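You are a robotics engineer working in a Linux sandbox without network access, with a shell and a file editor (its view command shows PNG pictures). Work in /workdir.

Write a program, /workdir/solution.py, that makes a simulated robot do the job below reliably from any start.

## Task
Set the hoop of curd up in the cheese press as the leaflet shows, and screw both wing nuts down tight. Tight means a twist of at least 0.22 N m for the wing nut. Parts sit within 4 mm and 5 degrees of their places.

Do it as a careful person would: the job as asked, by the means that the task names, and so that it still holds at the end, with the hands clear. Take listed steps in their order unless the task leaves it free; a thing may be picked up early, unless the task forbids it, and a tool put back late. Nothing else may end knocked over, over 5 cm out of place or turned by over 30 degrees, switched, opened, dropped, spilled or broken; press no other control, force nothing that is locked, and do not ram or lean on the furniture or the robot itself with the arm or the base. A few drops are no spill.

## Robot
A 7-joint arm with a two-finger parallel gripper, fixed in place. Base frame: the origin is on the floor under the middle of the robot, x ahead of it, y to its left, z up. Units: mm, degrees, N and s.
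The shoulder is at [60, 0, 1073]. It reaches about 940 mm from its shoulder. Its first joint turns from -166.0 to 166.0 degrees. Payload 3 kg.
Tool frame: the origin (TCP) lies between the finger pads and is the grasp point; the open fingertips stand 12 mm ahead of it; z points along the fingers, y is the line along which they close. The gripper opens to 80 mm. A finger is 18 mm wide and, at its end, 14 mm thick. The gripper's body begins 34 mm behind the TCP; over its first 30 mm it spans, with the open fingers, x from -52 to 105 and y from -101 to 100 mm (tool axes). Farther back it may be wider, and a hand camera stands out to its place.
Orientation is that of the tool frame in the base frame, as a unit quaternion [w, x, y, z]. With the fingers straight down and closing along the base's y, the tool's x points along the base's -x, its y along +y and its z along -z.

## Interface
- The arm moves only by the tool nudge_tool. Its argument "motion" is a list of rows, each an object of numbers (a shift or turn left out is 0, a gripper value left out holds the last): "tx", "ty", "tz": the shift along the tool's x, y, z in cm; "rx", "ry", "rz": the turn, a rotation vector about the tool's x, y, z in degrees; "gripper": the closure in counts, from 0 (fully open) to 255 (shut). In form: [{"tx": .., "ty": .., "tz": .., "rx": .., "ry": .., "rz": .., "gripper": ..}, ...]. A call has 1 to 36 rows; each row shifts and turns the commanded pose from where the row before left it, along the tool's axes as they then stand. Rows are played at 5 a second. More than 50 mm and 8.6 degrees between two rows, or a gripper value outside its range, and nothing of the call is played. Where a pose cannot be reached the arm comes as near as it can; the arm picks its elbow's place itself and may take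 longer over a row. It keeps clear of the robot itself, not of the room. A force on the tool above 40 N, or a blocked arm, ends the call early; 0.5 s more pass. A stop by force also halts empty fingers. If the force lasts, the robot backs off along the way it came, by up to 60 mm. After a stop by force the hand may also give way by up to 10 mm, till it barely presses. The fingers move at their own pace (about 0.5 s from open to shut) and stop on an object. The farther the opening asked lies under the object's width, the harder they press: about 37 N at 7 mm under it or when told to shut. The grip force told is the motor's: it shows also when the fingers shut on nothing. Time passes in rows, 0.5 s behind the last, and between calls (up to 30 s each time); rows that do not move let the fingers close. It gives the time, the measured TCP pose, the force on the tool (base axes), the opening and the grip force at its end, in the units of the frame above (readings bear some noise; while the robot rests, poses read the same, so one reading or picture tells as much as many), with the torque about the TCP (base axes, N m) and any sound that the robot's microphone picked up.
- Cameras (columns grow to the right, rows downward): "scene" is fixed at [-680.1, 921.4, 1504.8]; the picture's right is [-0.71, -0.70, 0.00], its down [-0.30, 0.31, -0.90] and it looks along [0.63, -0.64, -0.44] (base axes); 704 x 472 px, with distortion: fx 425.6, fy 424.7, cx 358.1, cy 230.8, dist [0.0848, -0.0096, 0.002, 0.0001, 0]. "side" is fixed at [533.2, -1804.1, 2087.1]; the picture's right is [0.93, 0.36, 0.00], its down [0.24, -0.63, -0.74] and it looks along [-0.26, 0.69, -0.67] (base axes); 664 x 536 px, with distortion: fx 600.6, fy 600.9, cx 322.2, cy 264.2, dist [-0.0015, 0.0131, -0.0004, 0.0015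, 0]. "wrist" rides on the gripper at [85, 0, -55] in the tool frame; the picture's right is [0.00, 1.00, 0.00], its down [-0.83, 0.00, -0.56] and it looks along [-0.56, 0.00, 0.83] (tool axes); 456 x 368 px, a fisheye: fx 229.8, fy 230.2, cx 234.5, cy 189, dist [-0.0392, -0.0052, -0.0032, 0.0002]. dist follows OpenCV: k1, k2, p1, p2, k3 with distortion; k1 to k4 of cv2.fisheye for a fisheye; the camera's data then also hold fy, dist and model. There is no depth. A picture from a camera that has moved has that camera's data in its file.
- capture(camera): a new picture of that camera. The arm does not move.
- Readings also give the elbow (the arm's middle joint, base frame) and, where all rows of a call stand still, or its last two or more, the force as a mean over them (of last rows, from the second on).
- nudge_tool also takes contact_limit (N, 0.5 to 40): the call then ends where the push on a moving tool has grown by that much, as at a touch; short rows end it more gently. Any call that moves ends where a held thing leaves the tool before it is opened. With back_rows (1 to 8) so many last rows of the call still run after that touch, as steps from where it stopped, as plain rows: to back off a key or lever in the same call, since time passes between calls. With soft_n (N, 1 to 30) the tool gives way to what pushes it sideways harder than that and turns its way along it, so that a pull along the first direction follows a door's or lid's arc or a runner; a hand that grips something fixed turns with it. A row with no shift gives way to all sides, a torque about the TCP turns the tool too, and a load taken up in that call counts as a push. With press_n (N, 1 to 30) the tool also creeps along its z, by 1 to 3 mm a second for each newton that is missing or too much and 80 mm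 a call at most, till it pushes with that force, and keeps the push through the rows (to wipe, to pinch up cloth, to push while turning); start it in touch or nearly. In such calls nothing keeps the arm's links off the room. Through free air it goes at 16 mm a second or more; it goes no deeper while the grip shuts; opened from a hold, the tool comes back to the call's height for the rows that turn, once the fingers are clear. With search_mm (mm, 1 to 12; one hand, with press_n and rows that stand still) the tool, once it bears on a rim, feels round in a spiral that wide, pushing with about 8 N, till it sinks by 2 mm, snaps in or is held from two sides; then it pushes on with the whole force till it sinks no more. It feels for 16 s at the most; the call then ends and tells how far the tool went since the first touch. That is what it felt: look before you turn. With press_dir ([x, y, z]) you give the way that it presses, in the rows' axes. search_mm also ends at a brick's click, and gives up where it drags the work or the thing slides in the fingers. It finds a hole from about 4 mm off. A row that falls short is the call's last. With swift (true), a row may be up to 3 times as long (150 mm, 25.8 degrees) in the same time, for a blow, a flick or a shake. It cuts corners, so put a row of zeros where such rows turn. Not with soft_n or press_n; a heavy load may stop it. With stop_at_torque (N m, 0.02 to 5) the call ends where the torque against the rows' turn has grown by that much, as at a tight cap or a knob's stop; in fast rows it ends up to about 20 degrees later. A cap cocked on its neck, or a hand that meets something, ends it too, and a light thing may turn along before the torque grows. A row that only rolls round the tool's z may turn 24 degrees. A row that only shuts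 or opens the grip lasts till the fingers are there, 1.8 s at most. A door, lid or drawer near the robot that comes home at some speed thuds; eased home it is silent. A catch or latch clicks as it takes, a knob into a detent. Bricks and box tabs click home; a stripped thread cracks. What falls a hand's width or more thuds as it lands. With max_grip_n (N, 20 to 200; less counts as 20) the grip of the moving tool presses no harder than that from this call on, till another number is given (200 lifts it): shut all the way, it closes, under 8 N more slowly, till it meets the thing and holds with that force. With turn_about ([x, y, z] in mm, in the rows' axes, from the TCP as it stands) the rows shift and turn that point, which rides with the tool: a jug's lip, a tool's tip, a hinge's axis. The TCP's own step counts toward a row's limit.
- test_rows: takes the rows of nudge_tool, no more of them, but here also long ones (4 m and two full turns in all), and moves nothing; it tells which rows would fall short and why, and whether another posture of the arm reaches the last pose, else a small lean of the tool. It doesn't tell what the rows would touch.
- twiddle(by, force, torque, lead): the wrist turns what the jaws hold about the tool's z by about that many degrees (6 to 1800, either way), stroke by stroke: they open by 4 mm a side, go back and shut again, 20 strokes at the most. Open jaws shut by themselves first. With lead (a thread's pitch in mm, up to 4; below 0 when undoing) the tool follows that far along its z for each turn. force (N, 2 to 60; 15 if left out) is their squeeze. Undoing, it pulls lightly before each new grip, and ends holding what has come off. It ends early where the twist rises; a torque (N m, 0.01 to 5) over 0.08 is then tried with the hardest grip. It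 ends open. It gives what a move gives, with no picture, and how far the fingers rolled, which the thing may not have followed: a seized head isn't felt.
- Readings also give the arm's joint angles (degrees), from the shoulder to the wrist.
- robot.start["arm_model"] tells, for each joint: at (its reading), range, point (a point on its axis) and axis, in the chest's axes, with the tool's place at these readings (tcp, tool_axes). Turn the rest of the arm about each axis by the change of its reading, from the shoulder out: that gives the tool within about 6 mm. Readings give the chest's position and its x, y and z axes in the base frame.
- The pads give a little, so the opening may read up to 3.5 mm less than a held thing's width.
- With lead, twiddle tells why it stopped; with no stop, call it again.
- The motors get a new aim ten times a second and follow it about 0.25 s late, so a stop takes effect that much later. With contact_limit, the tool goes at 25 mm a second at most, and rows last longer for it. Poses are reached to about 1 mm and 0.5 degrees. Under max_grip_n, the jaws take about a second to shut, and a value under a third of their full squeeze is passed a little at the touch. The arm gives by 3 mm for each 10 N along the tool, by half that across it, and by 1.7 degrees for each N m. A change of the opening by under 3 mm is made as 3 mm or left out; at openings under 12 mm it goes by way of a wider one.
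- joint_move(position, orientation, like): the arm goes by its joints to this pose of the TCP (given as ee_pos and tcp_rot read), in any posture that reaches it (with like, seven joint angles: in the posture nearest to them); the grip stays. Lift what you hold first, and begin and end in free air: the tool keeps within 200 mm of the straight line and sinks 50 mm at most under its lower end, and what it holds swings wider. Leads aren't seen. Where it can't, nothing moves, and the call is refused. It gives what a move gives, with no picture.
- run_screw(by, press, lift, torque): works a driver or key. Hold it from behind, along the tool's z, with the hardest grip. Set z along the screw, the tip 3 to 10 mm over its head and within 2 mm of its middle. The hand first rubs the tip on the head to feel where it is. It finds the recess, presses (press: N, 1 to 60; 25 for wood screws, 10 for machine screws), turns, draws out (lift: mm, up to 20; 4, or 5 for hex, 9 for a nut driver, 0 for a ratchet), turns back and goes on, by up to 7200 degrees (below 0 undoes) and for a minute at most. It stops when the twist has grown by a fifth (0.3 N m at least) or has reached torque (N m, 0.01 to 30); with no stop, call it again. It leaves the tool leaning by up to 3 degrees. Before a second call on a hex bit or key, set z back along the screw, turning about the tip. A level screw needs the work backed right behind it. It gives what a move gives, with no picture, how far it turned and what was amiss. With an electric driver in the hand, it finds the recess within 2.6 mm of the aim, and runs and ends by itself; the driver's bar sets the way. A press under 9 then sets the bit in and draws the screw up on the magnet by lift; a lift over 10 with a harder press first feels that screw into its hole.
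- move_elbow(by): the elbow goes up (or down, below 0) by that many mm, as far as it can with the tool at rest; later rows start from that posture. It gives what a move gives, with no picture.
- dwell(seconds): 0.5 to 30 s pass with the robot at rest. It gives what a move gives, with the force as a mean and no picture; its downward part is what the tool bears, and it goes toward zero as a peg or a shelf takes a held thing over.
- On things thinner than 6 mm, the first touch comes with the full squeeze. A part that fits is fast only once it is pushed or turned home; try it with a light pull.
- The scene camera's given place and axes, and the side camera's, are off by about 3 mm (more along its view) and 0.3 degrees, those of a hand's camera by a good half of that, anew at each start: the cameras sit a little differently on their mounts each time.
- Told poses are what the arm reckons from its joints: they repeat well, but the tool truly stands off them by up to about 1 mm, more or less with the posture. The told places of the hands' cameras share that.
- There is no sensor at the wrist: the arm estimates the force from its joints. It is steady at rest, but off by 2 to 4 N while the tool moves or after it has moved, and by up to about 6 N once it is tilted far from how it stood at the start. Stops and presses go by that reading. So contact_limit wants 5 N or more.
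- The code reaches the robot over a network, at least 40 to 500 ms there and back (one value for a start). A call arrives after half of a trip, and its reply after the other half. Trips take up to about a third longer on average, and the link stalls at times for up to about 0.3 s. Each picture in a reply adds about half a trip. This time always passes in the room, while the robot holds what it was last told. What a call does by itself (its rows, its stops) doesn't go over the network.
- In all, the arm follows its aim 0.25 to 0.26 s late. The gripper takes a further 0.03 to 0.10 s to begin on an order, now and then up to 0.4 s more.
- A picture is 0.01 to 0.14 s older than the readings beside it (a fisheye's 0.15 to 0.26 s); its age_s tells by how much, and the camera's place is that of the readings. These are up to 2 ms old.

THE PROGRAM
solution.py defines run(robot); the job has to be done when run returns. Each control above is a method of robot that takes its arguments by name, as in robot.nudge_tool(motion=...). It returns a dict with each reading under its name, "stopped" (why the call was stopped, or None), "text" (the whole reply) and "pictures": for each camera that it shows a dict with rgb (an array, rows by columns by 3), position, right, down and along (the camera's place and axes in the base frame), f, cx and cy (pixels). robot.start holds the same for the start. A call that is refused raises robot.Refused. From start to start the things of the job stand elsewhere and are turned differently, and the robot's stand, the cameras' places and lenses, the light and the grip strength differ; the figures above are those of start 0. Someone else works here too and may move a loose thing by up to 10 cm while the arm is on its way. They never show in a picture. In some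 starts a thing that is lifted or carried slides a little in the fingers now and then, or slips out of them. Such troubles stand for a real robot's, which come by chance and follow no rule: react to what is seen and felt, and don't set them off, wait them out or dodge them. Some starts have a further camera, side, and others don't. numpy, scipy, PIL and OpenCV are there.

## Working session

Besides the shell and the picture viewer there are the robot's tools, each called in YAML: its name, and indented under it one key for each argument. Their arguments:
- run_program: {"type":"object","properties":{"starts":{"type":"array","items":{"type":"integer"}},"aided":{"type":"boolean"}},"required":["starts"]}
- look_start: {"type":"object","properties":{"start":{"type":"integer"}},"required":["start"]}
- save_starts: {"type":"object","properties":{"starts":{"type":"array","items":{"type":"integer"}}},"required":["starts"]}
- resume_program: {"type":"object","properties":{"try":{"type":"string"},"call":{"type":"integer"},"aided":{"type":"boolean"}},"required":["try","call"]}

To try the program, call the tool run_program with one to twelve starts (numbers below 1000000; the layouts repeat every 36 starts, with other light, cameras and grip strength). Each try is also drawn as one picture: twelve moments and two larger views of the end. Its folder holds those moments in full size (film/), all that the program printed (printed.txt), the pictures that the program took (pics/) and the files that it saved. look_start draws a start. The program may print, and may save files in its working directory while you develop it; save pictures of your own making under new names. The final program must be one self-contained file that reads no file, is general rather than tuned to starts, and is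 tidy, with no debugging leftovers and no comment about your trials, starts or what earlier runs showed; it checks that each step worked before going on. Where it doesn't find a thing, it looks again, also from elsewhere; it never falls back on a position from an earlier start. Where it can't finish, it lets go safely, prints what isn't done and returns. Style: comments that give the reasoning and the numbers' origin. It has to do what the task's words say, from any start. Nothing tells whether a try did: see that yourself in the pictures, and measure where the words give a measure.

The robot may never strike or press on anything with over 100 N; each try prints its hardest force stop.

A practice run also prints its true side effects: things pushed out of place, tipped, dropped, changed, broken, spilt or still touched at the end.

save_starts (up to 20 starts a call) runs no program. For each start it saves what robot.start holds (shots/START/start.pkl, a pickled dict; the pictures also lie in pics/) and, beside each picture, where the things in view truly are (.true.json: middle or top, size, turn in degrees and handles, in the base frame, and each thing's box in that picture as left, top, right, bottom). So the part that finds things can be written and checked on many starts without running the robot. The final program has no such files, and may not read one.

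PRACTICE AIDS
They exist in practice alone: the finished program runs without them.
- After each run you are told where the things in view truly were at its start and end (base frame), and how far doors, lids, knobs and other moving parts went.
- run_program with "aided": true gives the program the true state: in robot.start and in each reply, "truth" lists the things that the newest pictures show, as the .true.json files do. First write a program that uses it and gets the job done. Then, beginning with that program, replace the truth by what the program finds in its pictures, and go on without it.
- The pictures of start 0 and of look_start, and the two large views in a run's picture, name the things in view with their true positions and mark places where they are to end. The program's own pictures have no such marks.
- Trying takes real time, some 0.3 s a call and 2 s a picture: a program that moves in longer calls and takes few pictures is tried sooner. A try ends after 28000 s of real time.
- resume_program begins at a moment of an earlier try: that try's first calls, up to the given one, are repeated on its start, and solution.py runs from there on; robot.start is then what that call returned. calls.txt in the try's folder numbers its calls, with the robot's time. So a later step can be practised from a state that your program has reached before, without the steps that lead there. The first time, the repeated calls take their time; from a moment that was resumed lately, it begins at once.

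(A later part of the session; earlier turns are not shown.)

```bash
cd /workdir; cat src/10_geometry.py src/20_parts.py src/30_arm.py
```

```text
import copy
import functools
import itertools

import cv2
import numpy as np
from scipy.spatial import cKDTree
from scipy.spatial.transform import Rotation

X, Y, Z = np.eye(3)


# ---------------------------------------------------------------- geometry

def unit(v):
    v = np.asarray(v, float)
    return v / (np.linalg.norm(v, axis=-1, keepdims=True) + 1e-12)


def norm(v):
    return float(np.linalg.norm(v))


def from_rotvec(v):
    return cv2.Rodrigues(np.radians(v))[0]


def rotvec(R):
    return np.degrees(cv2.Rodrigues(np.ascontiguousarray(R))[0].ravel())


def turn(axis, degrees):
    return from_rotvec(unit(axis) * degrees)


def spin(axis, degrees):
    """Rotations about x, y or z (0, 1, 2) for one angle or an array of them."""
    t = np.radians(degrees)
    R = np.zeros(np.shape(t) + (3, 3))
    i, j = (axis + 1) % 3, (axis + 2) % 3
    R[..., axis, axis], R[..., i, i], R[..., j, j], R[..., j, i], R[..., i, j] = 1, np.cos(t), np.cos(t), np.sin(t), -np.sin(t)
    return R


def twist(R):
    """How far a rotation turns about the vertical, apart from its tilt."""
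    return float(np.degrees(np.arctan2(R[1, 0] - R[0, 1], R[0, 0] + R[1, 1])))


def angle(a, b):
    return float(np.degrees(np.arccos(np.clip(unit(a) @ unit(b), -1, 1))))


def swing(a, b):
    """The smallest rotation that takes direction a to direction b."""
    axis = np.cross(a, b)
    if norm(axis) < 1e-9:
        axis = np.cross(a, X if abs(unit(a)[0]) < 0.9 else Y)
    return turn(axis, angle(a, b))


def heading(v):
    return float(np.degrees(np.arctan2(v[1], v[0])))


def level(v):
    return np.array([v[0], v[1], 0.0])


class Pose:
    """A place p and a rotation R; @ chains poses or maps points."""

    def __init__(self, p=(0, 0, 0), R=np.eye(3)):
        self.p, self.R = np.array(p, float), np.array(R, float)

    def __matmul__(self, other):
        if isinstance(other, Pose):
            return Pose(self.R @ other.p + self.p, self.R @ other.R)
        return np.asarray(other, float) @ self.R.T + self.p

    def __add__(self, shift):
        return Pose(self.p + shift, self.R)

    def inv(self):
        return Pose(-self.R.T @ self.p, self.R.T)

    def moved(self, d):
        """Shifted by d[:3] and turned about its own origin by the rotation vector d[3:]."""
        return Pose(self.p + d[:3], from_rotvec(d[3:]) @ self.R)

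    def toward(self, other, share):
        return self.moved(share * self.gap_to(other))

    def gap_to(self, other):
        return np.r_[other.p - self.p, rotvec(other.R @ self.R.T)]

    @property
    def axis(self):
        return self.R[:, 2]


class Solid:
    """A flat outline that is either spun about z (as r, z pairs) or given a thickness along z."""

    CELL = 0.25     # mm per cell of the outline's raster

    def __init__(self, outline, depth=None, at=Pose(), faint=()):
        self.outline, self.depth, self.at, self.faint = np.array(outline, float), depth, at, faint
        self.to_local = at.inv()
        ahead = np.roll(self.outline, -1, 0)
        area = np.sum(self.outline[:, 0] * ahead[:, 1] - self.outline[:, 1] * ahead[:, 0])
        self.normals = unit((ahead - self.outline)[:, ::-1] * [1, -1]) * np.sign(area)
        low, high = self.outline.min(0), self.outline.max(0)
        self.origin = low - 2 * self.CELL
        cells = (self.outline - self.origin) / self.CELL
        self.raster = np.zeros(np.ceil(cells.max(0)[::-1]).astype(int) + 3, np.uint8)
        cv2.fillPoly(self.raster, [np.round(cells * 8).astype(np.int32)], 1, shift=3)
        if depth is None:
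            self.low, self.high = np.array([-high[0], -high[0], low[1]]), np.array([high[0], high[0], high[1]])
        else:
            self.low, self.high = np.r_[low, depth[0]], np.r_[high, depth[1]]

    def contains(self, q):
        """For points in the solid's own axes."""
        flat = (np.hypot(q[..., 0], q[..., 1]), q[..., 2]) if self.depth is None else (q[..., 0], q[..., 1])
        i, j = (np.clip((flat[k] - self.origin[k]) / self.CELL + 0.5, 0, self.raster.shape[1 - k] - 1).astype(int)
                for k in (0, 1))
        return (self.raster[j, i] > 0) & (q[..., 2] >= self.low[2]) & (q[..., 2] <= self.high[2])

    def hides(self, eye, points):
        """Which points the solid hides from the eye: their rays are sampled where they cross its box."""
        eye, points = self.to_local @ eye, self.to_local @ points
        ray = eye - points + 1e-9
        a, b = (self.low - points) / ray, (self.high - points) / ray
        length = np.linalg.norm(ray, axis=1)
        first = np.maximum(np.minimum(a, b).max(1), 1.0 / length)    # a point doesn't hide itself
        last = np.minimum(np.maximum(a, b).min(1), 1)
        hidden = first < last
        if hidden.any():
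            steps = int(np.clip(((last - first) * length)[hidden].max() / 0.8, 4, 120))
            t = first[hidden, None] + (last - first)[hidden, None] * np.linspace(0, 1, steps)
            hidden[hidden] = self.contains(points[hidden, None] + t[..., None] * ray[hidden, None]).any(1)
        return hidden

    def skin(self, step):
        """Points spread over the surface, and their outward normals."""
        found = []
        for a, b, n in zip(self.outline, np.roll(self.outline, -1, 0), self.normals):
            for u, v in np.linspace(a, b, int(np.ceil(norm(b - a) / step)) + 1):
                if self.depth is not None:
                    z = np.linspace(*self.depth, int(np.ceil(np.ptp(self.depth) / step)) + 1)
                    found.append(np.c_[u + 0 * z, v + 0 * z, z, np.tile([n[0], n[1], 0], (len(z), 1))])
                elif max(a[0], b[0]) > 0:
                    t = np.linspace(0, 2 * np.pi, max(8, int(6.3 * u / step)), endpoint=False)
                    c, s = np.cos(t), np.sin(t)
                    found.append(np.c_[u * c, u * s, v + 0 * t, n[0] * c, n[0] * s, n[1] + 0 * t])
        if self.depth is not None:
            grid = np.mgrid[self.low[0]:self.high[0]:step, self.low[1]:self.high[1]:step].reshape(2, -1).T + step / 2
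            for z, side in zip(self.depth, (-1, 1)):
                face = np.c_[grid, np.tile([z, 0, 0, side], (len(grid), 1))]
                found.append(face[self.contains(face[:, :3])])
        found = np.vstack(found)
        return self.at @ found[:, :3], found[:, 3:] @ self.at.R.T

    def edges(self, eye, step):
        """Points on the rims and outlines that may show from the eye, with their tangents.

        The third array holds the same points a hair off the surface, for the test of what is hidden."""
        eye = self.to_local @ eye
        out, ahead, normals = self.outline, np.roll(self.outline, -1, 0), self.normals
        corners = unit(normals + np.roll(normals, 1, 0))
        found = []

        def line(a, b, off):
            count = max(1, int(norm(b - a) / step))
            points = a + (b - a) * ((np.arange(count) + 0.5) / count)[:, None]
            found.append((points, np.tile(unit(b - a), (count, 1)), points + 0.5 * off))

        for k, (a, b, n, c) in enumerate(zip(out, ahead, normals, corners)):
            if self.depth is None:
                if a[0] > 0 and k not in self.faint:
                    t = np.linspace(0, 2 * np.pi, max(12, int(6.3 * a[0] / step)), endpoint=False)
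                    radial = np.c_[np.cos(t), np.sin(t), 0 * t]
                    points = a[0] * radial + a[1] * Z
                    found.append((points, np.cross(Z, radial), points + 0.5 * (c[0] * radial + c[1] * Z)))
                if n[0] > 0.5:
                    # The outline of a cone runs where its normal is square to the line of sight.
                    cosine = (a[0] - n[1] * (eye[2] - a[1]) / n[0]) / (np.hypot(eye[0], eye[1]) + 1e-9)
                    for side in (-1, 1) if abs(cosine) < 1 else ():
                        t = np.arctan2(eye[1], eye[0]) + side * np.arccos(cosine)
                        radial = np.array([np.cos(t), np.sin(t), 0])
                        line(a[0] * radial + a[1] * Z, b[0] * radial + b[1] * Z, radial)
            else:
                for z, side in zip(self.depth, (-1, 1)):
                    line(np.r_[a, z], np.r_[b, z], unit(np.r_[n, side]))
                if n @ normals[k - 1] < 0.3:
                    line(np.r_[a, self.depth[0]], np.r_[a, self.depth[1]], np.r_[c, 0])
        points, tangents, lifted = (np.vstack(column) for column in zip(*found))
        return self.at @ points, tangents @ self.at.R.T, self.at @ lifted


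def box(x, y, z):
    return Solid([(x[0], y[0]), (x[1], y[0]), (x[1], y[1]), (x[0], y[1])], depth=z)


def tube(outer, inner, low, high, x=0.0, y=0.0, faint=()):
    return Solid([(inner, low), (outer, low), (outer, high), (inner, high)], at=Pose((x, y, 0)), faint=faint)


# ---------------------------------------------------------------- the parts
# Sizes in mm, measured by fitting these shapes to close pictures. Each part's origin is the
# middle of its underside as it sits in the press.

class Kind:
    """What all parts of one name share. rests lists how it may lie: its tilt about x, the turn
    about the vertical after which it looks the same again (0 for any), and its roll about its axis."""

    def __init__(self, name, colour, solids, step=4.0, rests=((0, 0, 0),)):
        self.name, self.colour, self.solids, self.rests = name, colour, solids, rests
        self.pieces, normals = zip(*(s.skin(step) for s in solids))
        self.skin, self.normals = np.vstack(self.pieces), np.vstack(normals)
        self.low, self.high = self.skin.min(0), self.skin.max(0)
        self.radius, self.height = self.high[0], self.high[2]
        self.middle = (self.low + self.high) * Z / 2
        self.reach = np.linalg.norm(self.skin - self.middle, axis=1).max()


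class Thing:
    def __init__(self, kind, pose):
        self.kind, self.pose = kind, pose

    @property
    def middle(self):
        return self.pose @ self.kind.middle

    @property
    def tilt(self):
        return angle(self.pose.axis, Z)

    def hides(self, eye, points):
        ray = points - eye
        along = np.clip(ray @ (self.middle - eye) / (ray ** 2).sum(1), 0, 1)
        near = np.linalg.norm(eye + along[:, None] * ray - self.middle, axis=1) < self.kind.reach
        if near.any():
            local = self.pose.inv()
            near[near] = np.any([s.hides(local @ eye, local @ points[near]) for s in self.kind.solids], 0)
        return near

    def overlaps(self, other):
        """Whether the two would be in each other, by more than a fit's error."""
        if norm(self.middle - other.middle) > self.kind.reach + other.kind.reach:
            return False
        points = (other.pose.inv() @ self.pose) @ self.kind.skin
        return np.any([s.contains(s.to_local @ points) for s in other.kind.solids], 0).mean() > 0.08


DECK = 24.5         # top of the press's wooden base
ROD_X = 82.0        # the rods stand this far from its middle
ROD_TOP = 220.0
THREAD_END = 181.0  # below this the rods are a little thicker
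BOARD_THICK = 12.0
PEGS = [(150, -35), (205, -35), (150, 25), (205, 25)]   # in the board's axes; the collars come on two
WING = [(10, 1.6), (23.3, 15.3), (22.3, 20.8), (18.8, 23.3), (11.4, 20.1), (7, 12.5)]

BASE = Kind("press base", "dark wood",
            [box((-104.9, 104.9), (-61.8, 61.8), (0, 22.8))]
            + [tube(3.9, 0, DECK + 6, ROD_TOP, x, faint=(1,)) for x in (-ROD_X, ROD_X)]
            + [tube(2.4, 0, DECK, DECK + 10, x, y) for x in (-41.8, 41.8) for y in (-41.8, 41.8)],
            step=5, rests=[(0, 180, 0)])
PAN = Kind("drip pan", "plain", [Solid([(0, 0), (53.7, 0), (57.3, 17), (54.4, 17), (50.9, 2.5), (0, 2.5)])], step=5)
CUP = Kind("drain cup", "blue", [Solid([(0, 0), (48.2, 0), (48.8, 28), (46, 28), (45.5, 3.2), (0, 3.2)])], step=5)
HOOP = Kind("hoop", "plain", [Solid([(0, 0), (44.5, 0), (44.5, 90), (42.4, 90), (42.4, 53.6), (0, 53.6)])], step=5)
FOLLOWER = Kind("follower", "light wood", [Solid([(0, 0), (40.6, 0), (40.6, 12.6), (12, 12.6), (12, 40), (0, 40)])])
BLOCK = Kind("pusher block", "dark wood", [Solid([(0, 16), (13, 16), (13, 0), (21.7, 0), (21.7, 36), (0, 36)])],
             rests=[(0, 0, 0), (90, 360, 0), (180, 0, 0)])
BAR = Kind("cross bar", "dark wood",
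           [box((-99.9, 99.9), (-14.9, 14.9), (0, 17.7))] + [tube(4.9, 0, 17.6, 17.7, x) for x in (-ROD_X, ROD_X)],
           rests=[(0, 180, 0)])
HOLE = Kind("hole in the bar", "dark wood", [tube(14, 4.9, 0, 17.7)])
ROD_END = Kind("rod's end", "plain", [Solid([(0, -1.2), (3.9, -1.2), (2.8, 0), (0, 0)])])
SPRING = Kind("spring", "red", [Solid([(5.3, 1.7), (7, 0), (8.8, 1.7), (8.8, 28.3), (7, 30), (5.3, 28.3)], faint=(1, 4))],
              step=3, rests=[(0, 0, 0), (90, 180, 0)])
COLLAR = Kind("collar", "brass", [tube(11.9, 4.8, 0, 8)], step=3, rests=[(0, 0, 0), (90, 180, 0)])
NUT = Kind("wing nut", "plain",
           [tube(10, 4.4, 0, 12)]
           + [Solid(np.multiply(WING, [side, 1]), depth=(-2, 2), at=Pose(R=turn(X, 90))) for side in (-1, 1)],
           step=3, rests=[(0, 180, 0), (90, 360, -15), (90, 360, 15), (125, 360, 0)])
BOARD = Kind("board", "mat", [box((-329.8, 329.8), (-149.7, 149.7), (-BOARD_THICK, 0)), box((-322.1, 322.1), (-141.9, 141.9), (-0.1, 0))],
             step=8)
PEG_SET = Kind("pegs", "light wood", [tube(4, 0, 0, 18, x, y) for x, y in PEGS])
# The leaflet, 420 mm wide, leans back behind the board. This slab is larger than it and stands a little before it.
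SHEET = Pose((0, 178, -BOARD_THICK), turn(X, 54))
LEAFLET = Kind("leaflet", "plain", [Solid([(-226, 0), (226, 0), (226, 340), (-226, 340)], depth=(-1, 0), at=SHEET + Y * -15)],
               step=12)

# A finger, from its pad's face outward, and a slightly larger shape for what it hides.
UPRIGHT = Pose(R=[[0, 0, 1], [1, 0, 0], [0, 1, 0]])
FINGER = Kind("finger", "plain", [Solid([(9.1, -4.8), (9.1, 9.6), (14.2, 9.6), (14.2, -4.8), (15.2, -4.9), (26.5, -22.2),
                                         (26.5, -35), (17.4, -35), (17.4, -22.2), (8.3, -4.9)], (-9.4, 9.4), UPRIGHT)])
FINGER_SHADE = Kind("finger", "plain", [Solid([(-0.3, -5), (-0.3, 12.5), (16, 12.5), (17, -3), (28, -20), (28, -35),
                                               (12, -35), (12, -20), (8, -5)], (-10, 10), UPRIGHT)])


# ---------------------------------------------------------------- the arm

OPEN = 80.0


class Trouble(Exception):
    """A step didn't go as meant; the caller looks again and decides."""


class Chain:
    """The arm's kinematics, to foresee its reach and where its links will be.

    The links' lengths are those of arm_model, written for the arm stretched straight up."""

    UPPER, FORE, HAND = np.array([82.5, 0, 316]), np.array([-82.5, 0, 384]), np.array([-88, 0, 207])

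    def __init__(self, start):
        model = start["arm_model"]
        self.shoulder = np.add(start["chest position"], model["point"][0])
        self.range = np.array(model["range"]) + [4, -4]
        # The elbow is straight at 27 degrees, and an arm that has passed that point doesn't come back.
        self.range[3, 0] = 36

    def forward(self, q):
        """The tool's pose, and a point on each joint's axis and that axis."""
        R, p, points, axes = np.eye(3), self.shoulder, np.empty((7, 3)), np.empty((7, 3))
        for i, link in enumerate((None, None, self.UPPER, self.FORE, None, self.HAND, None)):
            points[i], axes[i] = p, R[:, 2 - i % 2]
            R = R @ spin(2 - i % 2, q[i])
            p = p if link is None else p + R @ link
        return Pose(p, R), points, axes

    def allowed(self, q, spare=0):
        return np.all((q > self.range[:, 0] + spare) & (q < self.range[:, 1] - spare), axis=-1)

    def postures(self, tool):
        """Elbow-up joint angles for a pose, in closed form for every 6 degrees of the last joint."""
        q7 = np.arange(self.range[6, 0] + 3, self.range[6, 1], 6.0)
        V = tool.R @ spin(2, -q7)
        e = np.einsum("nij,ni->nj", V, self.shoulder - tool.p + V @ self.HAND)    # wrist to shoulder
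        a, b = norm(self.UPPER), norm(self.FORE)
        with np.errstate(invalid="ignore"):
            q4 = angle(self.UPPER, self.FORE) + np.degrees(np.arccos(((e ** 2).sum(1) - a * a - b * b) / (2 * a * b)))
            d = -self.FORE - spin(1, -q4) @ self.UPPER      # the same line in the forearm's axes
            q6 = np.degrees(np.arctan2(e[:, 0], -e[:, 2]) - np.arccos(-d[:, 2] / np.hypot(e[:, 0], e[:, 2])))
        f = np.einsum("nij,nj->ni", spin(1, q6), e)
        q5 = (np.degrees(np.arctan2(d[:, 1], d[:, 0]) - np.arctan2(f[:, 1], f[:, 0])) + 180) % 360 - 180
        U = V @ spin(1, -q6) @ spin(2, -q5) @ spin(1, -q4)
        side = np.sign(-U[:, 2, 0])
        q123 = np.degrees([np.arctan2(side * U[:, 1, 2], side * U[:, 0, 2]), side * np.arccos(np.clip(U[:, 2, 2], -1, 1)),
                           np.arctan2(side * U[:, 2, 1], -side * U[:, 2, 0])])
        q = np.c_[q123.T, q4, q5, q6, q7]
        return q[self.allowed(q) & (np.abs(q[:, 2]) < 85) & (np.abs(q[:, 4]) < 130)]

    def follow(self, q, goal):
        """Joints for a pose near that of q, by least joint motion as the arm itself does; None if out of range."""
        for _ in range(8):
            tool, points, axes = self.forward(q)
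            gap = tool.gap_to(goal)
            if np.abs(gap).max() < 0.3:
                return q if self.allowed(q) else None
            jacobian = np.vstack([np.radians(np.cross(axes, tool.p - points).T), axes.T])
            step = jacobian.T @ np.linalg.solve(jacobian @ jacobian.T + 1e-4 * np.eye(6), gap)
            q = q + step * min(1, 20 / np.abs(step).max())
        return None

    def stretch(self, tool):
        """How near the wrist can be to the shoulder for this pose."""
        line = self.shoulder - (tool.p - self.HAND[2] * tool.axis)
        along = line @ tool.axis
        return np.hypot(along, norm(line - along * tool.axis) + self.HAND[0])

    def reaches(self, tool):
        return self.stretch(tool) < 717     # the span of the arm with the elbow at its limit

    def balls(self, q):
        """Balls that cover the forearm and the wrist, which bulges 130 mm to one side."""
        _, points, axes = self.forward(q)
        wrist, fore, side, roll = points[4], axes[4], axes[5], axes[6]
        head = points[6] - self.HAND[2] * roll
        centres = [wrist, wrist + 40 * side, wrist + 80 * side, wrist + 85 * side - 55 * fore,
                   wrist + 80 * side - 110 * fore, wrist + 55 * side - 165 * fore, wrist - 220 * fore,
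                   wrist - 290 * fore, (wrist + head) / 2, head - 30 * roll, head + 15 * roll, head + 55 * roll]
        return np.array(centres), np.array([56, 60, 55, 45, 42, 48, 62, 62, 54, 52, 50, 48])


def between(a, b, way=0, mm=45.0, degrees=8.0, ease=False):
    """Poses from a to b. The turn is split into one about the vertical and a tilt, so that what
    hangs level stays level; way adds a whole turn to go round the other side."""
    yaw = twist(b.R @ a.R.T)
    tilt = rotvec(spin(2, -yaw) @ b.R @ a.R.T)
    yaw -= 360 * np.sign(yaw) * way
    count = max(1, int(np.ceil(max(norm(b.p - a.p) / mm, np.hypot(yaw, norm(tilt)) / degrees))))
    steps = np.ones(count)
    if ease and count > 1:
        steps = np.r_[0.5, steps[1:], 0.5]
    return [Pose(a.p + s * (b.p - a.p), spin(2, s * yaw) @ from_rotvec(s * tilt) @ a.R)
            for s in np.cumsum(steps) / steps.sum()]


class Arm:
    """Turns poses into rows and keeps the newest readings."""

    def __init__(self, robot):
        self.robot, self.chain = robot, Chain(robot.start)
        self.read(robot.start)
        self.aim = self.tool    # rows count from the commanded pose, which the arm misses by up to 1 mm

    def read(self, reply):
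        w, x, y, z = reply["tcp_rot"]
        self.tool = Pose(reply["ee_pos"], Rotation.from_quat([x, y, z, w]).as_matrix())
        self.q, self.gap = np.array(reply["joint angles"]), reply["finger_gap"]
        self.force, self.torque = np.array(reply["wrist_force"]), np.array(reply["ft_torque"])
        self.stopped, self.reply = reply["stopped"], reply

    def play(self, poses, **options):
        """Go through the poses; a number among them is an opening for the jaws. True if nothing stopped the arm."""
        for first in range(0, len(poses), 36):
            rows = []
            for pose in poses[first:first + 36]:
                if not isinstance(pose, Pose):
                    rows.append({"gripper": int(round(255 * (1 - np.clip(pose, 0, OPEN) / OPEN)))})
                    continue
                step = self.aim.inv() @ pose
                rows.append(dict(zip(("tx", "ty", "tz", "rx", "ry", "rz"), np.r_[step.p / 10, rotvec(step.R)].tolist())))
                self.aim = pose
            self.read(self.robot.nudge_tool(motion=rows, **options))
            miss = self.tool.gap_to(self.aim)
            if self.stopped or "press_n" in options or norm(miss[:3]) > 12 or norm(miss[3:]) > 6:
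                self.aim = self.tool
                return not self.stopped and "press_n" in options
        return True

    def line(self, goal, mm=20.0, degrees=8.0, **options):
        return self.play(between(self.aim, goal, mm=mm, degrees=degrees, ease=True), **options)

    def travel(self, steps):
        """Carry out a plan of Room.plan."""
        for step in steps:
            if isinstance(step, list):
                done = self.play(step)
            else:
                goal = self.chain.forward(step)[0]
                x, y, z, w = Rotation.from_matrix(goal.R).as_quat().tolist()
                try:
                    self.read(self.robot.joint_move(position=goal.p.tolist(), orientation=[w, x, y, z], like=step.tolist()))
                except self.robot.Refused as refusal:
                    raise Trouble(f"no change of posture: {refusal}") from None
                done = not self.stopped
                self.aim = goal if done else self.tool
            if not done:
                raise Trouble(f"stopped on the way: {self.stopped or 'out of reach'}")

    def settle(self, goal, mm=0.35, degrees=0.35):
        """The joints stick within about a millimetre of their aim: shift the aim till the reading fits."""
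        for _ in range(5):
            miss = self.tool.gap_to(goal)
            if norm(miss[:2]) < mm and abs(miss[2]) < 2 * mm and norm(miss[3:]) < degrees:
                break
            self.line(self.aim.moved(0.8 * miss))

    def jaws(self, gap):
        self.play([gap])

    def roll(self, degrees, step, sink=0.0):
        """Poses that roll the tool about its own z from its aim, and sink it along that."""
        count = int(np.ceil(abs(degrees) / step))
        return [self.aim @ Pose(Z * sink * i / count, spin(2, degrees * i / count)) for i in range(1, count + 1)]

    def rest(self, seconds=0.5):
        self.read(self.robot.dwell(seconds=seconds))
```

```bash
cd /workdir; cat src/40_room.py src/60_grips.py; sed -n 272,296p src/80_job.py
```

```text
# ---------------------------------------------------------------- keeping clear

CAMERA = Pose((85, 0, -55), turn(Y, -34.2))


# (frame, low, high, margin) of the boxes that cover the hand, in the tool's axes. It is the same to both sides.
HAND = [(Pose(), (-23, -102, -70), (23, 102, -34), 3.0),        # body, slim toward the fingers
        (Pose(), (-33, -104, -150), (33, 104, -70), 4.0),
        (Pose(), (-52, -18, -88), (-20, 18, -45), 3.0),         # the box on its back
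        (Pose(), (20, -8, -110), (90, 8, -68), 3.0),            # camera stalk
        (CAMERA, (-15, -16, -30), (15, 16, 1), 4.0)]
FINGER_STEPS = [(0, 14.5, -5, 12), (4, 21, -15, -5), (9, 26.5, -35, -15)]    # y from the pad's face, and z
AMPLE = 16.0    # more room than this isn't told apart


class Body:
    """The hand at one opening, with what it holds."""

    def __init__(self, gap, held=None):
        self.frames, self.centres, self.halves, self.margins, self.corners = self.boxes(round(gap))
        self.load = None if held is None else held.pose @ held.kind.skin[::3]
        self.low, self.high = self.corners.min((0, 1)) - AMPLE, self.corners.max((0, 1)) + AMPLE

    @staticmethod
    @functools.cache
    def boxes(gap):
        boxes = HAND + [(Pose(), (-9.5, gap / 2 + inner, top), (9.5, gap / 2 + outer, bottom), 0.5)
                        for inner, outer, top, bottom in FINGER_STEPS]
        frames = np.float32([frame.R.T for frame, *_ in boxes])
        centres = np.float32([frame.R.T @ frame.p + np.add(low, high) / 2 for frame, low, high, _ in boxes])
        halves = np.float32([np.subtract(high, low) / 2 for _, low, high, _ in boxes])
        corners = np.array([frame @ list(itertools.product(*zip(low, high))) for frame, low, high, _ in boxes])
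        return frames, centres[..., None], halves[..., None], np.array([b[3] for b in boxes]), \
            np.hstack([corners, corners * [1, -1, 1]])


def rise(chain, pose, z):
    """Corners that lead up to height z, drawing in toward the shoulder if the arm is stretched."""
    up = top = pose + Z * max(0, z - pose.p[2])
    while chain.stretch(top) > max(704, chain.stretch(pose)):
        top = top + 5 * unit(level(chain.shoulder - top.p))
    return [top] if top is up else [pose.toward(up, 0.5), top]


class Room:
    """What the arm has to keep clear of, as a cloud of points over a table and a board."""

    def __init__(self, chain, board, things):
        self.chain, self.to_board, self.top = chain, board.pose.inv(), board.pose.p[2]
        rim = BOARD.skin[(BOARD.skin[:, 2] == 0) & (BOARD.normals[:, 2] == 0)]
        cloud = np.vstack([board.pose @ np.vstack([rim, PEG_SET.skin])] + [t.pose @ t.kind.skin for t in things])
        self.tree, self.cloud = cKDTree(cloud), np.ascontiguousarray(cloud.T, np.float32)

    def floor(self, points):
        """Height of the board or the table under the points."""
        q = self.to_board @ points
        return self.top - BOARD_THICK * ((np.abs(q[..., 0]) > 330) | (np.abs(q[..., 1]) > 150))

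    def hand_room(self, tool, body):
        """Least distance from the hand and its load to anything, less each piece's margin."""
        corners = tool @ body.corners
        room = min(AMPLE, ((corners[..., 2] - self.floor(corners)).min(1) - body.margins).min())
        x, y, z = np.float32(tool.R.T) @ self.cloud - np.float32(tool.R.T @ tool.p)[:, None]
        near = np.flatnonzero((z < body.high[2]) & (np.abs(y) < body.high[1]) & (x > body.low[0]) & (x < body.high[0]))
        if len(near) and room > 0:
            out = np.abs(body.frames @ np.array([x[near], np.abs(y[near]), z[near]]) - body.centres) - body.halves
            distance = np.sqrt((np.maximum(out, 0) ** 2).sum(1)) + np.minimum(out.max(1), 0)
            room = min(room, (distance.min(1) - body.margins).min())
        if body.load is not None and room > -3:
            load = tool @ body.load
            room = min(room, (load[:, 2] - self.floor(load)).min(),
                       self.tree.query(load, distance_upper_bound=AMPLE + 3)[0].min() - 3)
        return room

    def arm_room(self, q):
        """As hand_room, for the links. Their place is foreseen to about 8 mm."""
        centres, radii = self.chain.balls(q)
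        return (np.minimum(self.tree.query(centres, distance_upper_bound=120)[0], centres[:, 2] - self.top) - radii).min() - 8

    def trace(self, q, poses, spare=0):
        """The joints at the end of the poses, or None if one is out of reach or a link would touch."""
        for pose in poses:
            last, q = q, self.chain.follow(q, pose)
            if q is None or not self.chain.allowed(q, spare) or np.abs(q - last).max() > 45 or self.arm_room(q) < 0:
                return None
        return q

    def routes(self, a, b):
        """Lists of corner poses from a to b, the shortest first: over the top, or round the press's front."""
        def in_front(pose):
            return pose + self.to_board.R[1] * min(0, -130 - (self.to_board @ pose.p)[1])

        ways = [[b]]
        for z in self.top + np.array([90, 130, 180, 240, 270, 310, 360, 420]):
            up, down = rise(self.chain, a, z), rise(self.chain, b, z)[::-1] + [b]
            out, back = in_front(up[-1]), in_front(down[0])
            via = self.to_board.inv() @ (0, -200, z - self.top)
            ways += [up + middle + down for middle in ([], [out], [back], [out, back], [Pose(via, a.R), Pose(via, b.R)])]
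        lengths = [sum(norm(v.p - u.p) + 10 for u, v in zip([a] + way, way)) for way in ways]
        return [ways[i] for i in np.argsort(lengths)]

    def route(self, q, a, b, body, spare=10.0):
        """Poses that lead from a to b with room to spare, and the joints there; or None."""
        at_a, at_b = (min(spare, self.hand_room(end, body) - 0.5) for end in (a, b))
        if at_b < 0:
            return None

        def free(pose):
            need = min(spare, at_a + 0.1 * max(0, norm(pose.p - a.p) - 60), at_b + 0.1 * max(0, norm(pose.p - b.p) - 60))
            if norm((pose.p - a.p)[:2]) > 1:    # what is in touch at the start may only rise
                need = max(need, 0)
            return self.chain.reaches(pose) and self.hand_room(pose, body) >= need

        failed = 0
        for corners in self.routes(a, b):
            legs = [(u, v) for u, v in zip([a] + corners, corners) if norm(u.gap_to(v)) > 0.01]
            for way in (0, 1):
                ways = [way * (norm(u.gap_to(v)[3:]) > 20) for u, v in legs]
                if way and not any(ways):
                    continue
                poses = [p for (u, v), w in zip(legs, ways) for p in between(u, v, w, ease=True)]
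                roll = q[6] + sum(rotvec(u.R.T @ v.R)[2] for u, v in zip([a] + poses, poses)) \
                    + heading(b.p - self.chain.shoulder) - heading(a.p - self.chain.shoulder)
                if not self.chain.range[6, 0] - 40 < roll < self.chain.range[6, 1] + 40:
                    continue
                fine = [p for u, v in zip([a] + poses, poses) for p in (u.toward(v, 0.33), u.toward(v, 0.67), v)]
                if all(map(free, fine[::7])) and all(map(free, fine)):
                    end = self.trace(q, poses)
                    if end is not None:
                        return poses, end
                    failed += 1
                    if failed > 14:
                        return None
        return None

    def strain(self, q):
        """A cost for the elbow's lean and for joints near their ends."""
        ends = np.minimum(q - self.chain.range[:, 0], self.chain.range[:, 1] - q)
        return 4 * abs(self.chain.forward(q)[2][3, 2]) + 0.01 * abs(q[2]) + 0.2 * max(0, 20 - ends.min())

    def postures(self, tool):
        """(cost, joint angles) for the postures in which the links keep clear at this pose, the best first."""
        rooms = [(self.arm_room(q), q) for q in self.chain.postures(tool)]
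        return sorted(((self.strain(q) + 0.3 * max(0, 15 - room), q) for room, q in rooms if room > 0), key=lambda c: c[0])

    def hub(self, pose, body):
        """An upright pose in free air before the press, with fingers and load 60 mm over the rods, turned like pose."""
        x = np.clip((self.to_board @ pose.p)[0], -120, 120)
        hang = 12 if body.load is None else max(12, body.load[:, 2].max())
        return Pose(self.to_board.inv() @ (x, -150, ROD_TOP + 60 + hang), swing(pose.axis, -Z) @ pose.R)

    def plan(self, q, start, legs, body, repose=True):
        """How to get to legs[0] such that the straight moves through the other legs work too.

        Returns a list of steps (lists of poses, or joint angles to swing to) and the joints at the last
        leg; or None. The arm's own choice of elbow is tried first, then a change of posture at the hub."""
        def onward(q, legs):
            return self.trace(q, [p for u, v in zip(legs, legs[1:]) for p in between(u, v, mm=20)], 4)

        if self.hand_room(legs[0], body) < 0:
            return None
        direct = self.route(q, start, legs[0], body)
        end = direct and onward(direct[1], legs)
        plan = None if end is None else ([direct[0]], end)
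        if not repose or plan and self.strain(end) < (3 if body.load is None else 6):
            return plan
        out = self.route(q, start, self.hub(start, body), body)
        for _, q_deep in self.postures(legs[:2][-1])[:3] if out else ():
            q_first, end = onward(q_deep, legs[:2][::-1]), onward(q_deep, legs[1:])
            if q_first is not None and end is not None and not (plan and self.strain(plan[1]) < self.strain(end) + 1.5):
                back = self.route(q_first, legs[0], self.hub(legs[0], body), body)
                inward = back and back[0][-2::-1] + [legs[0]]
                q_first = back and self.trace(back[1], inward, 4)
                if q_first is not None and onward(q_first, legs) is not None:
                    return [out[0], back[1], inward], end
        return plan

    def clear(self, legs, body):
        """The hand's least room on the straight moves through the legs; below 0 if it touches or is out of reach."""
        room = AMPLE
        for pose in [legs[0]] + [p for u, v in zip(legs, legs[1:]) for p in between(u, v, mm=12)]:
            room = min(room, self.hand_room(pose, body)) if self.chain.reaches(pose) else -1.0
            if room < 0:
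                break
        return room


# ---------------------------------------------------------------- grips and seats

DOWN = np.diag([-1.0, 1, -1])       # the tool pointing straight down
PAD = 4.0                           # the middle of the pads lies this far ahead of the TCP
HUB_GRIP = Pose(Z * 16, DOWN)       # on a nut: wings along the tool's x, fingertips 4 mm over its underside
SHIFT_ONLY = 100.0                  # the cost of grips that serve only to move a part to a better place


class Grip:
    """The tool's pose in a part's axes, and the part's pose in the tool's once the pads have squared it.

    Grips that differ only by a turn about the part's axis share a family. Where the fingertips are to
    stand on the ground, the last few mm (felt) are gone by touch."""

    def __init__(self, tool, held, width, cost, family, felt):
        self.tool, self.held, self.width, self.cost, self.family, self.felt = tool, held, width, cost, family, felt
        self.release = width + 10

    def on(self, thing):
        return thing.pose @ self.tool + Z * self.felt


@functools.cache
def grips(kind):
    found = []
    ends = [Pose()] + [Pose(Z * kind.height, spin(0, 180))] * (kind in (SPRING, COLLAR, BAR))    # alike either way up

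    def add(pads, width, pitches, turns=range(0, 360, 15), backs=(0,), rolls=(0,), cost=0.0, frame=np.eye(3),
            squared=False, felt=0.0):
        """The pads' middle at a point; the tool pitched about the closing line, drawn back and rolled."""
        def tool(pitch, back, roll):
            R = frame @ spin(0, roll) @ DOWN @ spin(1, pitch)
            return Pose(np.array(pads) - (PAD + back) * R[:, 2], R)

        for pitch, back, roll in itertools.product(pitches, backs, rolls):
            price, family = cost + 0.08 * abs(pitch) + 0.5 * back + 0.3 * abs(roll - rolls[0]), len(found)
            at, held = tool(pitch, back, roll), tool(pitch, back, 0 if squared else roll)
            found.extend(Grip(end @ Pose(R=spin(2, a)) @ at, (Pose(R=spin(2, a)) @ held).inv(), width, price, family, felt)
                         for a in turns for end in ends)

    slight, any_pitch = (0, -10, 10, -20, 20, 30), range(-90, 91, 10)
    if kind is PAN:         # its wall leans out by 12 degrees, and the pan hangs level only if the pads do too
        add((0, 55.4, 15), 4, slight, rolls=(-12,))
        add((0, -55.4, 15), 4, slight, rolls=(12,))
    elif kind in (CUP, HOOP):
        wall, height = (47.0, 26) if kind is CUP else (43.0, 80)
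        for side in (-1, 1):
            add((0, side * wall, height), 3, slight)
    elif kind is FOLLOWER:
        add((0, 0, 29), 24, range(-50, 61, 10))
    elif kind is BLOCK:
        add((0, 0, 25), 43.4, range(-180, 180, 10), backs=(0, 5))
        for side in (-90, 90):      # by its faces, where the pads reach the ring round the socket
            add((0, 0, 18), 36, range(-30, 31, 10), turns=(0, 180), backs=(13,), cost=SHIFT_ONLY, frame=spin(0, side))
    elif kind is BAR:       # pushed off its middle it locks on the rods; the pitch lifts the camera over the near one
        add((0, 0, 12.5), 29.6, (14,), turns=(0, 180))
        for x in (0, -30, 30, -50, 50, -70, 70):
            add((x, 0, 12), 29.6, (0, -15, 15), turns=(0, 180), rolls=(0, -12, 12), cost=SHIFT_ONLY + 0.1 * abs(x), squared=True)
    elif kind is SPRING:
        add((0, 0, 20), 17.6, any_pitch, backs=(0, 4, 6, 8))
        add((0, 0, 21), 17.6, slight, rolls=(0, -10, 10, -20, 20), cost=1, squared=True)
        add((0, 0, 15), 30, range(-40, 41, 10), turns=(0, 180), backs=(5, 7), cost=SHIFT_ONLY, frame=spin(0, 90))
    elif kind is COLLAR:
        add((0, 0, 3), 23.6, any_pitch, backs=(0, 3, 6, 8))
    else:                   # only an upright hand on the hub can turn the nut
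        add((0, 0, 10.5), 19.6, (0,), turns=(0, 180))
        add((0, 0, 10.5), 19.6, range(-50, 51, 10), turns=(0, 180), backs=(0, 3), cost=SHIFT_ONLY)
        # By the wings' tips; drawn back, a finger stays over the board's edge when the nut stands beside it.
        add((0, 0, 17), 46, range(-50, 51, 10), turns=(90, 270), backs=(0, 3, 6, 7.5), cost=SHIFT_ONLY + 5)
        # Lying, it has a tip on the ground, and only fingers that stand square on that catch it.
        for pitch, back, price in ((90, -2, 0), (80, -0.5, 3), (125, 3, 0), (115, 4.5, 3)):
            add((0, 0, 17.5), 46, (-pitch, pitch), turns=(75, 90, 105, 255, 270, 285), backs=(back,), cost=SHIFT_ONLY + price,
                felt=3)
    return found


def best_first(candidates, appraise):
    """Yields the results of appraise, the cheapest first, and appraises no more candidates than that needs.

    Candidates are (cost, item); appraise(item) gives None, or a further cost and a result."""
    waiting = []
    for cost, item in sorted(candidates, key=lambda c: c[0]) + [(np.inf, None)]:
        while waiting and waiting[0][0] <= cost:
            yield waiting.pop(0)[1]
        appraisal = item and appraise(item)
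        if appraisal:
            waiting = sorted(waiting + [(cost + appraisal[0], appraisal[1])], key=lambda w: w[0])


class Seat:
    """Where a part goes: the pose of its underside, and how far over that it starts to engage."""

    def __init__(self, kind, pose, depth=0.0, in_press=True):
        self.kind, self.pose, self.depth, self.in_press = kind, pose, depth, in_press

    def turned(self, degrees):
        middle = self.pose @ self.kind.middle
        return Pose(middle, spin(2, degrees)) @ Pose(-middle) @ self.pose

    def hover(self, tool):
        return tool + Z * (self.depth + (9 if self.in_press else 25))

    @staticmethod
    def away(tool):
        return tool + tool.axis * -45

    def tools(self, room, grip, held, now):
        """Yields the poses in which the hand can set the part down, the best first."""
        def appraise(tool):
            clear = room.clear([tool, self.away(tool)], Body(grip.release))
            clear = min(clear, room.clear([tool, self.hover(tool)], Body(grip.width))) if clear >= 0 else clear
            postures = clear >= 0 and room.postures(tool)
            return postures and (0.6 * max(0, 6 - clear) + postures[0][0]
                                 + 0.05 * max(0, room.chain.stretch(self.hover(tool)) - 660), tool)

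        tools = [self.turned(a) @ held.inv() for a in range(0, 360, 180 if self.kind is BAR else 15)]
        return best_first([(0.02 * norm(now.gap_to(t)[3:]), t) for t in tools if t.axis[2] < 0.1], appraise)


# The leaflet's order. Heights are over the board, by touch: of the part's underside in its seat, and of
# the rim, knob or rod end that it first meets. Last comes the part that it has to be centred on.
STEPS = [(PAN, 0, DECK, 35, None), (CUP, 0, 29, 42, None), (HOOP, 0, 34, 57, CUP), (FOLLOWER, 0, 94, 124, HOOP),
         (BLOCK, 0, 118, 134, FOLLOWER), (BAR, 0, 154, ROD_TOP, None)] \
    + [(kind, x, z, ROD_TOP, None) for kind, z in ((SPRING, 172), (COLLAR, 202), (NUT, 216.5)) for x in (ROD_X, -ROD_X)]
        view = self.look_at_held()
        arm.line(hover)
        self.check_grip()
        return [view]

    def centre_bar(self, z, degrees):
        """Bring the held bar to a height, level, with its near hole on the rod and turned so against the press."""
        arm = self.arm
        arm.line(arm.aim + Z * (z - (arm.tool @ self.held.pose).p[2]), mm=3, contact_limit=TOUCH)
        for _ in range(5):
            self.check_grip()
            view = self.look_at_held()
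            bar = view.hand.pop().pose
            hole, off = self.scene.sight_rod(view, bar)
            yaw = (twist(self.scene.base.pose.R @ bar.R.T) + degrees + 90) % 180 - 90
            if norm(off) < 0.4 and abs(yaw) < 0.17 and angle(bar.axis, Z) < 0.8:
                break
            step = Pose(hole + off, spin(2, yaw) @ swing(bar.axis, Z)) @ Pose(-hole)
            arm.line(arm.aim.toward(step @ arm.aim + Z * (z - (step @ bar).p[2]), 0.75))

    def thread_bar(self):
        """Ease the bar over the rods' ends and the step where their thread ends. True if it passed both.

        Its holes have a millimetre of play. The far one can't be seen, so where the bar catches it is tried
        again, then 1.1 mm to either side. It is pushed only 4.5 mm on: more would cant it in the pads."""
```

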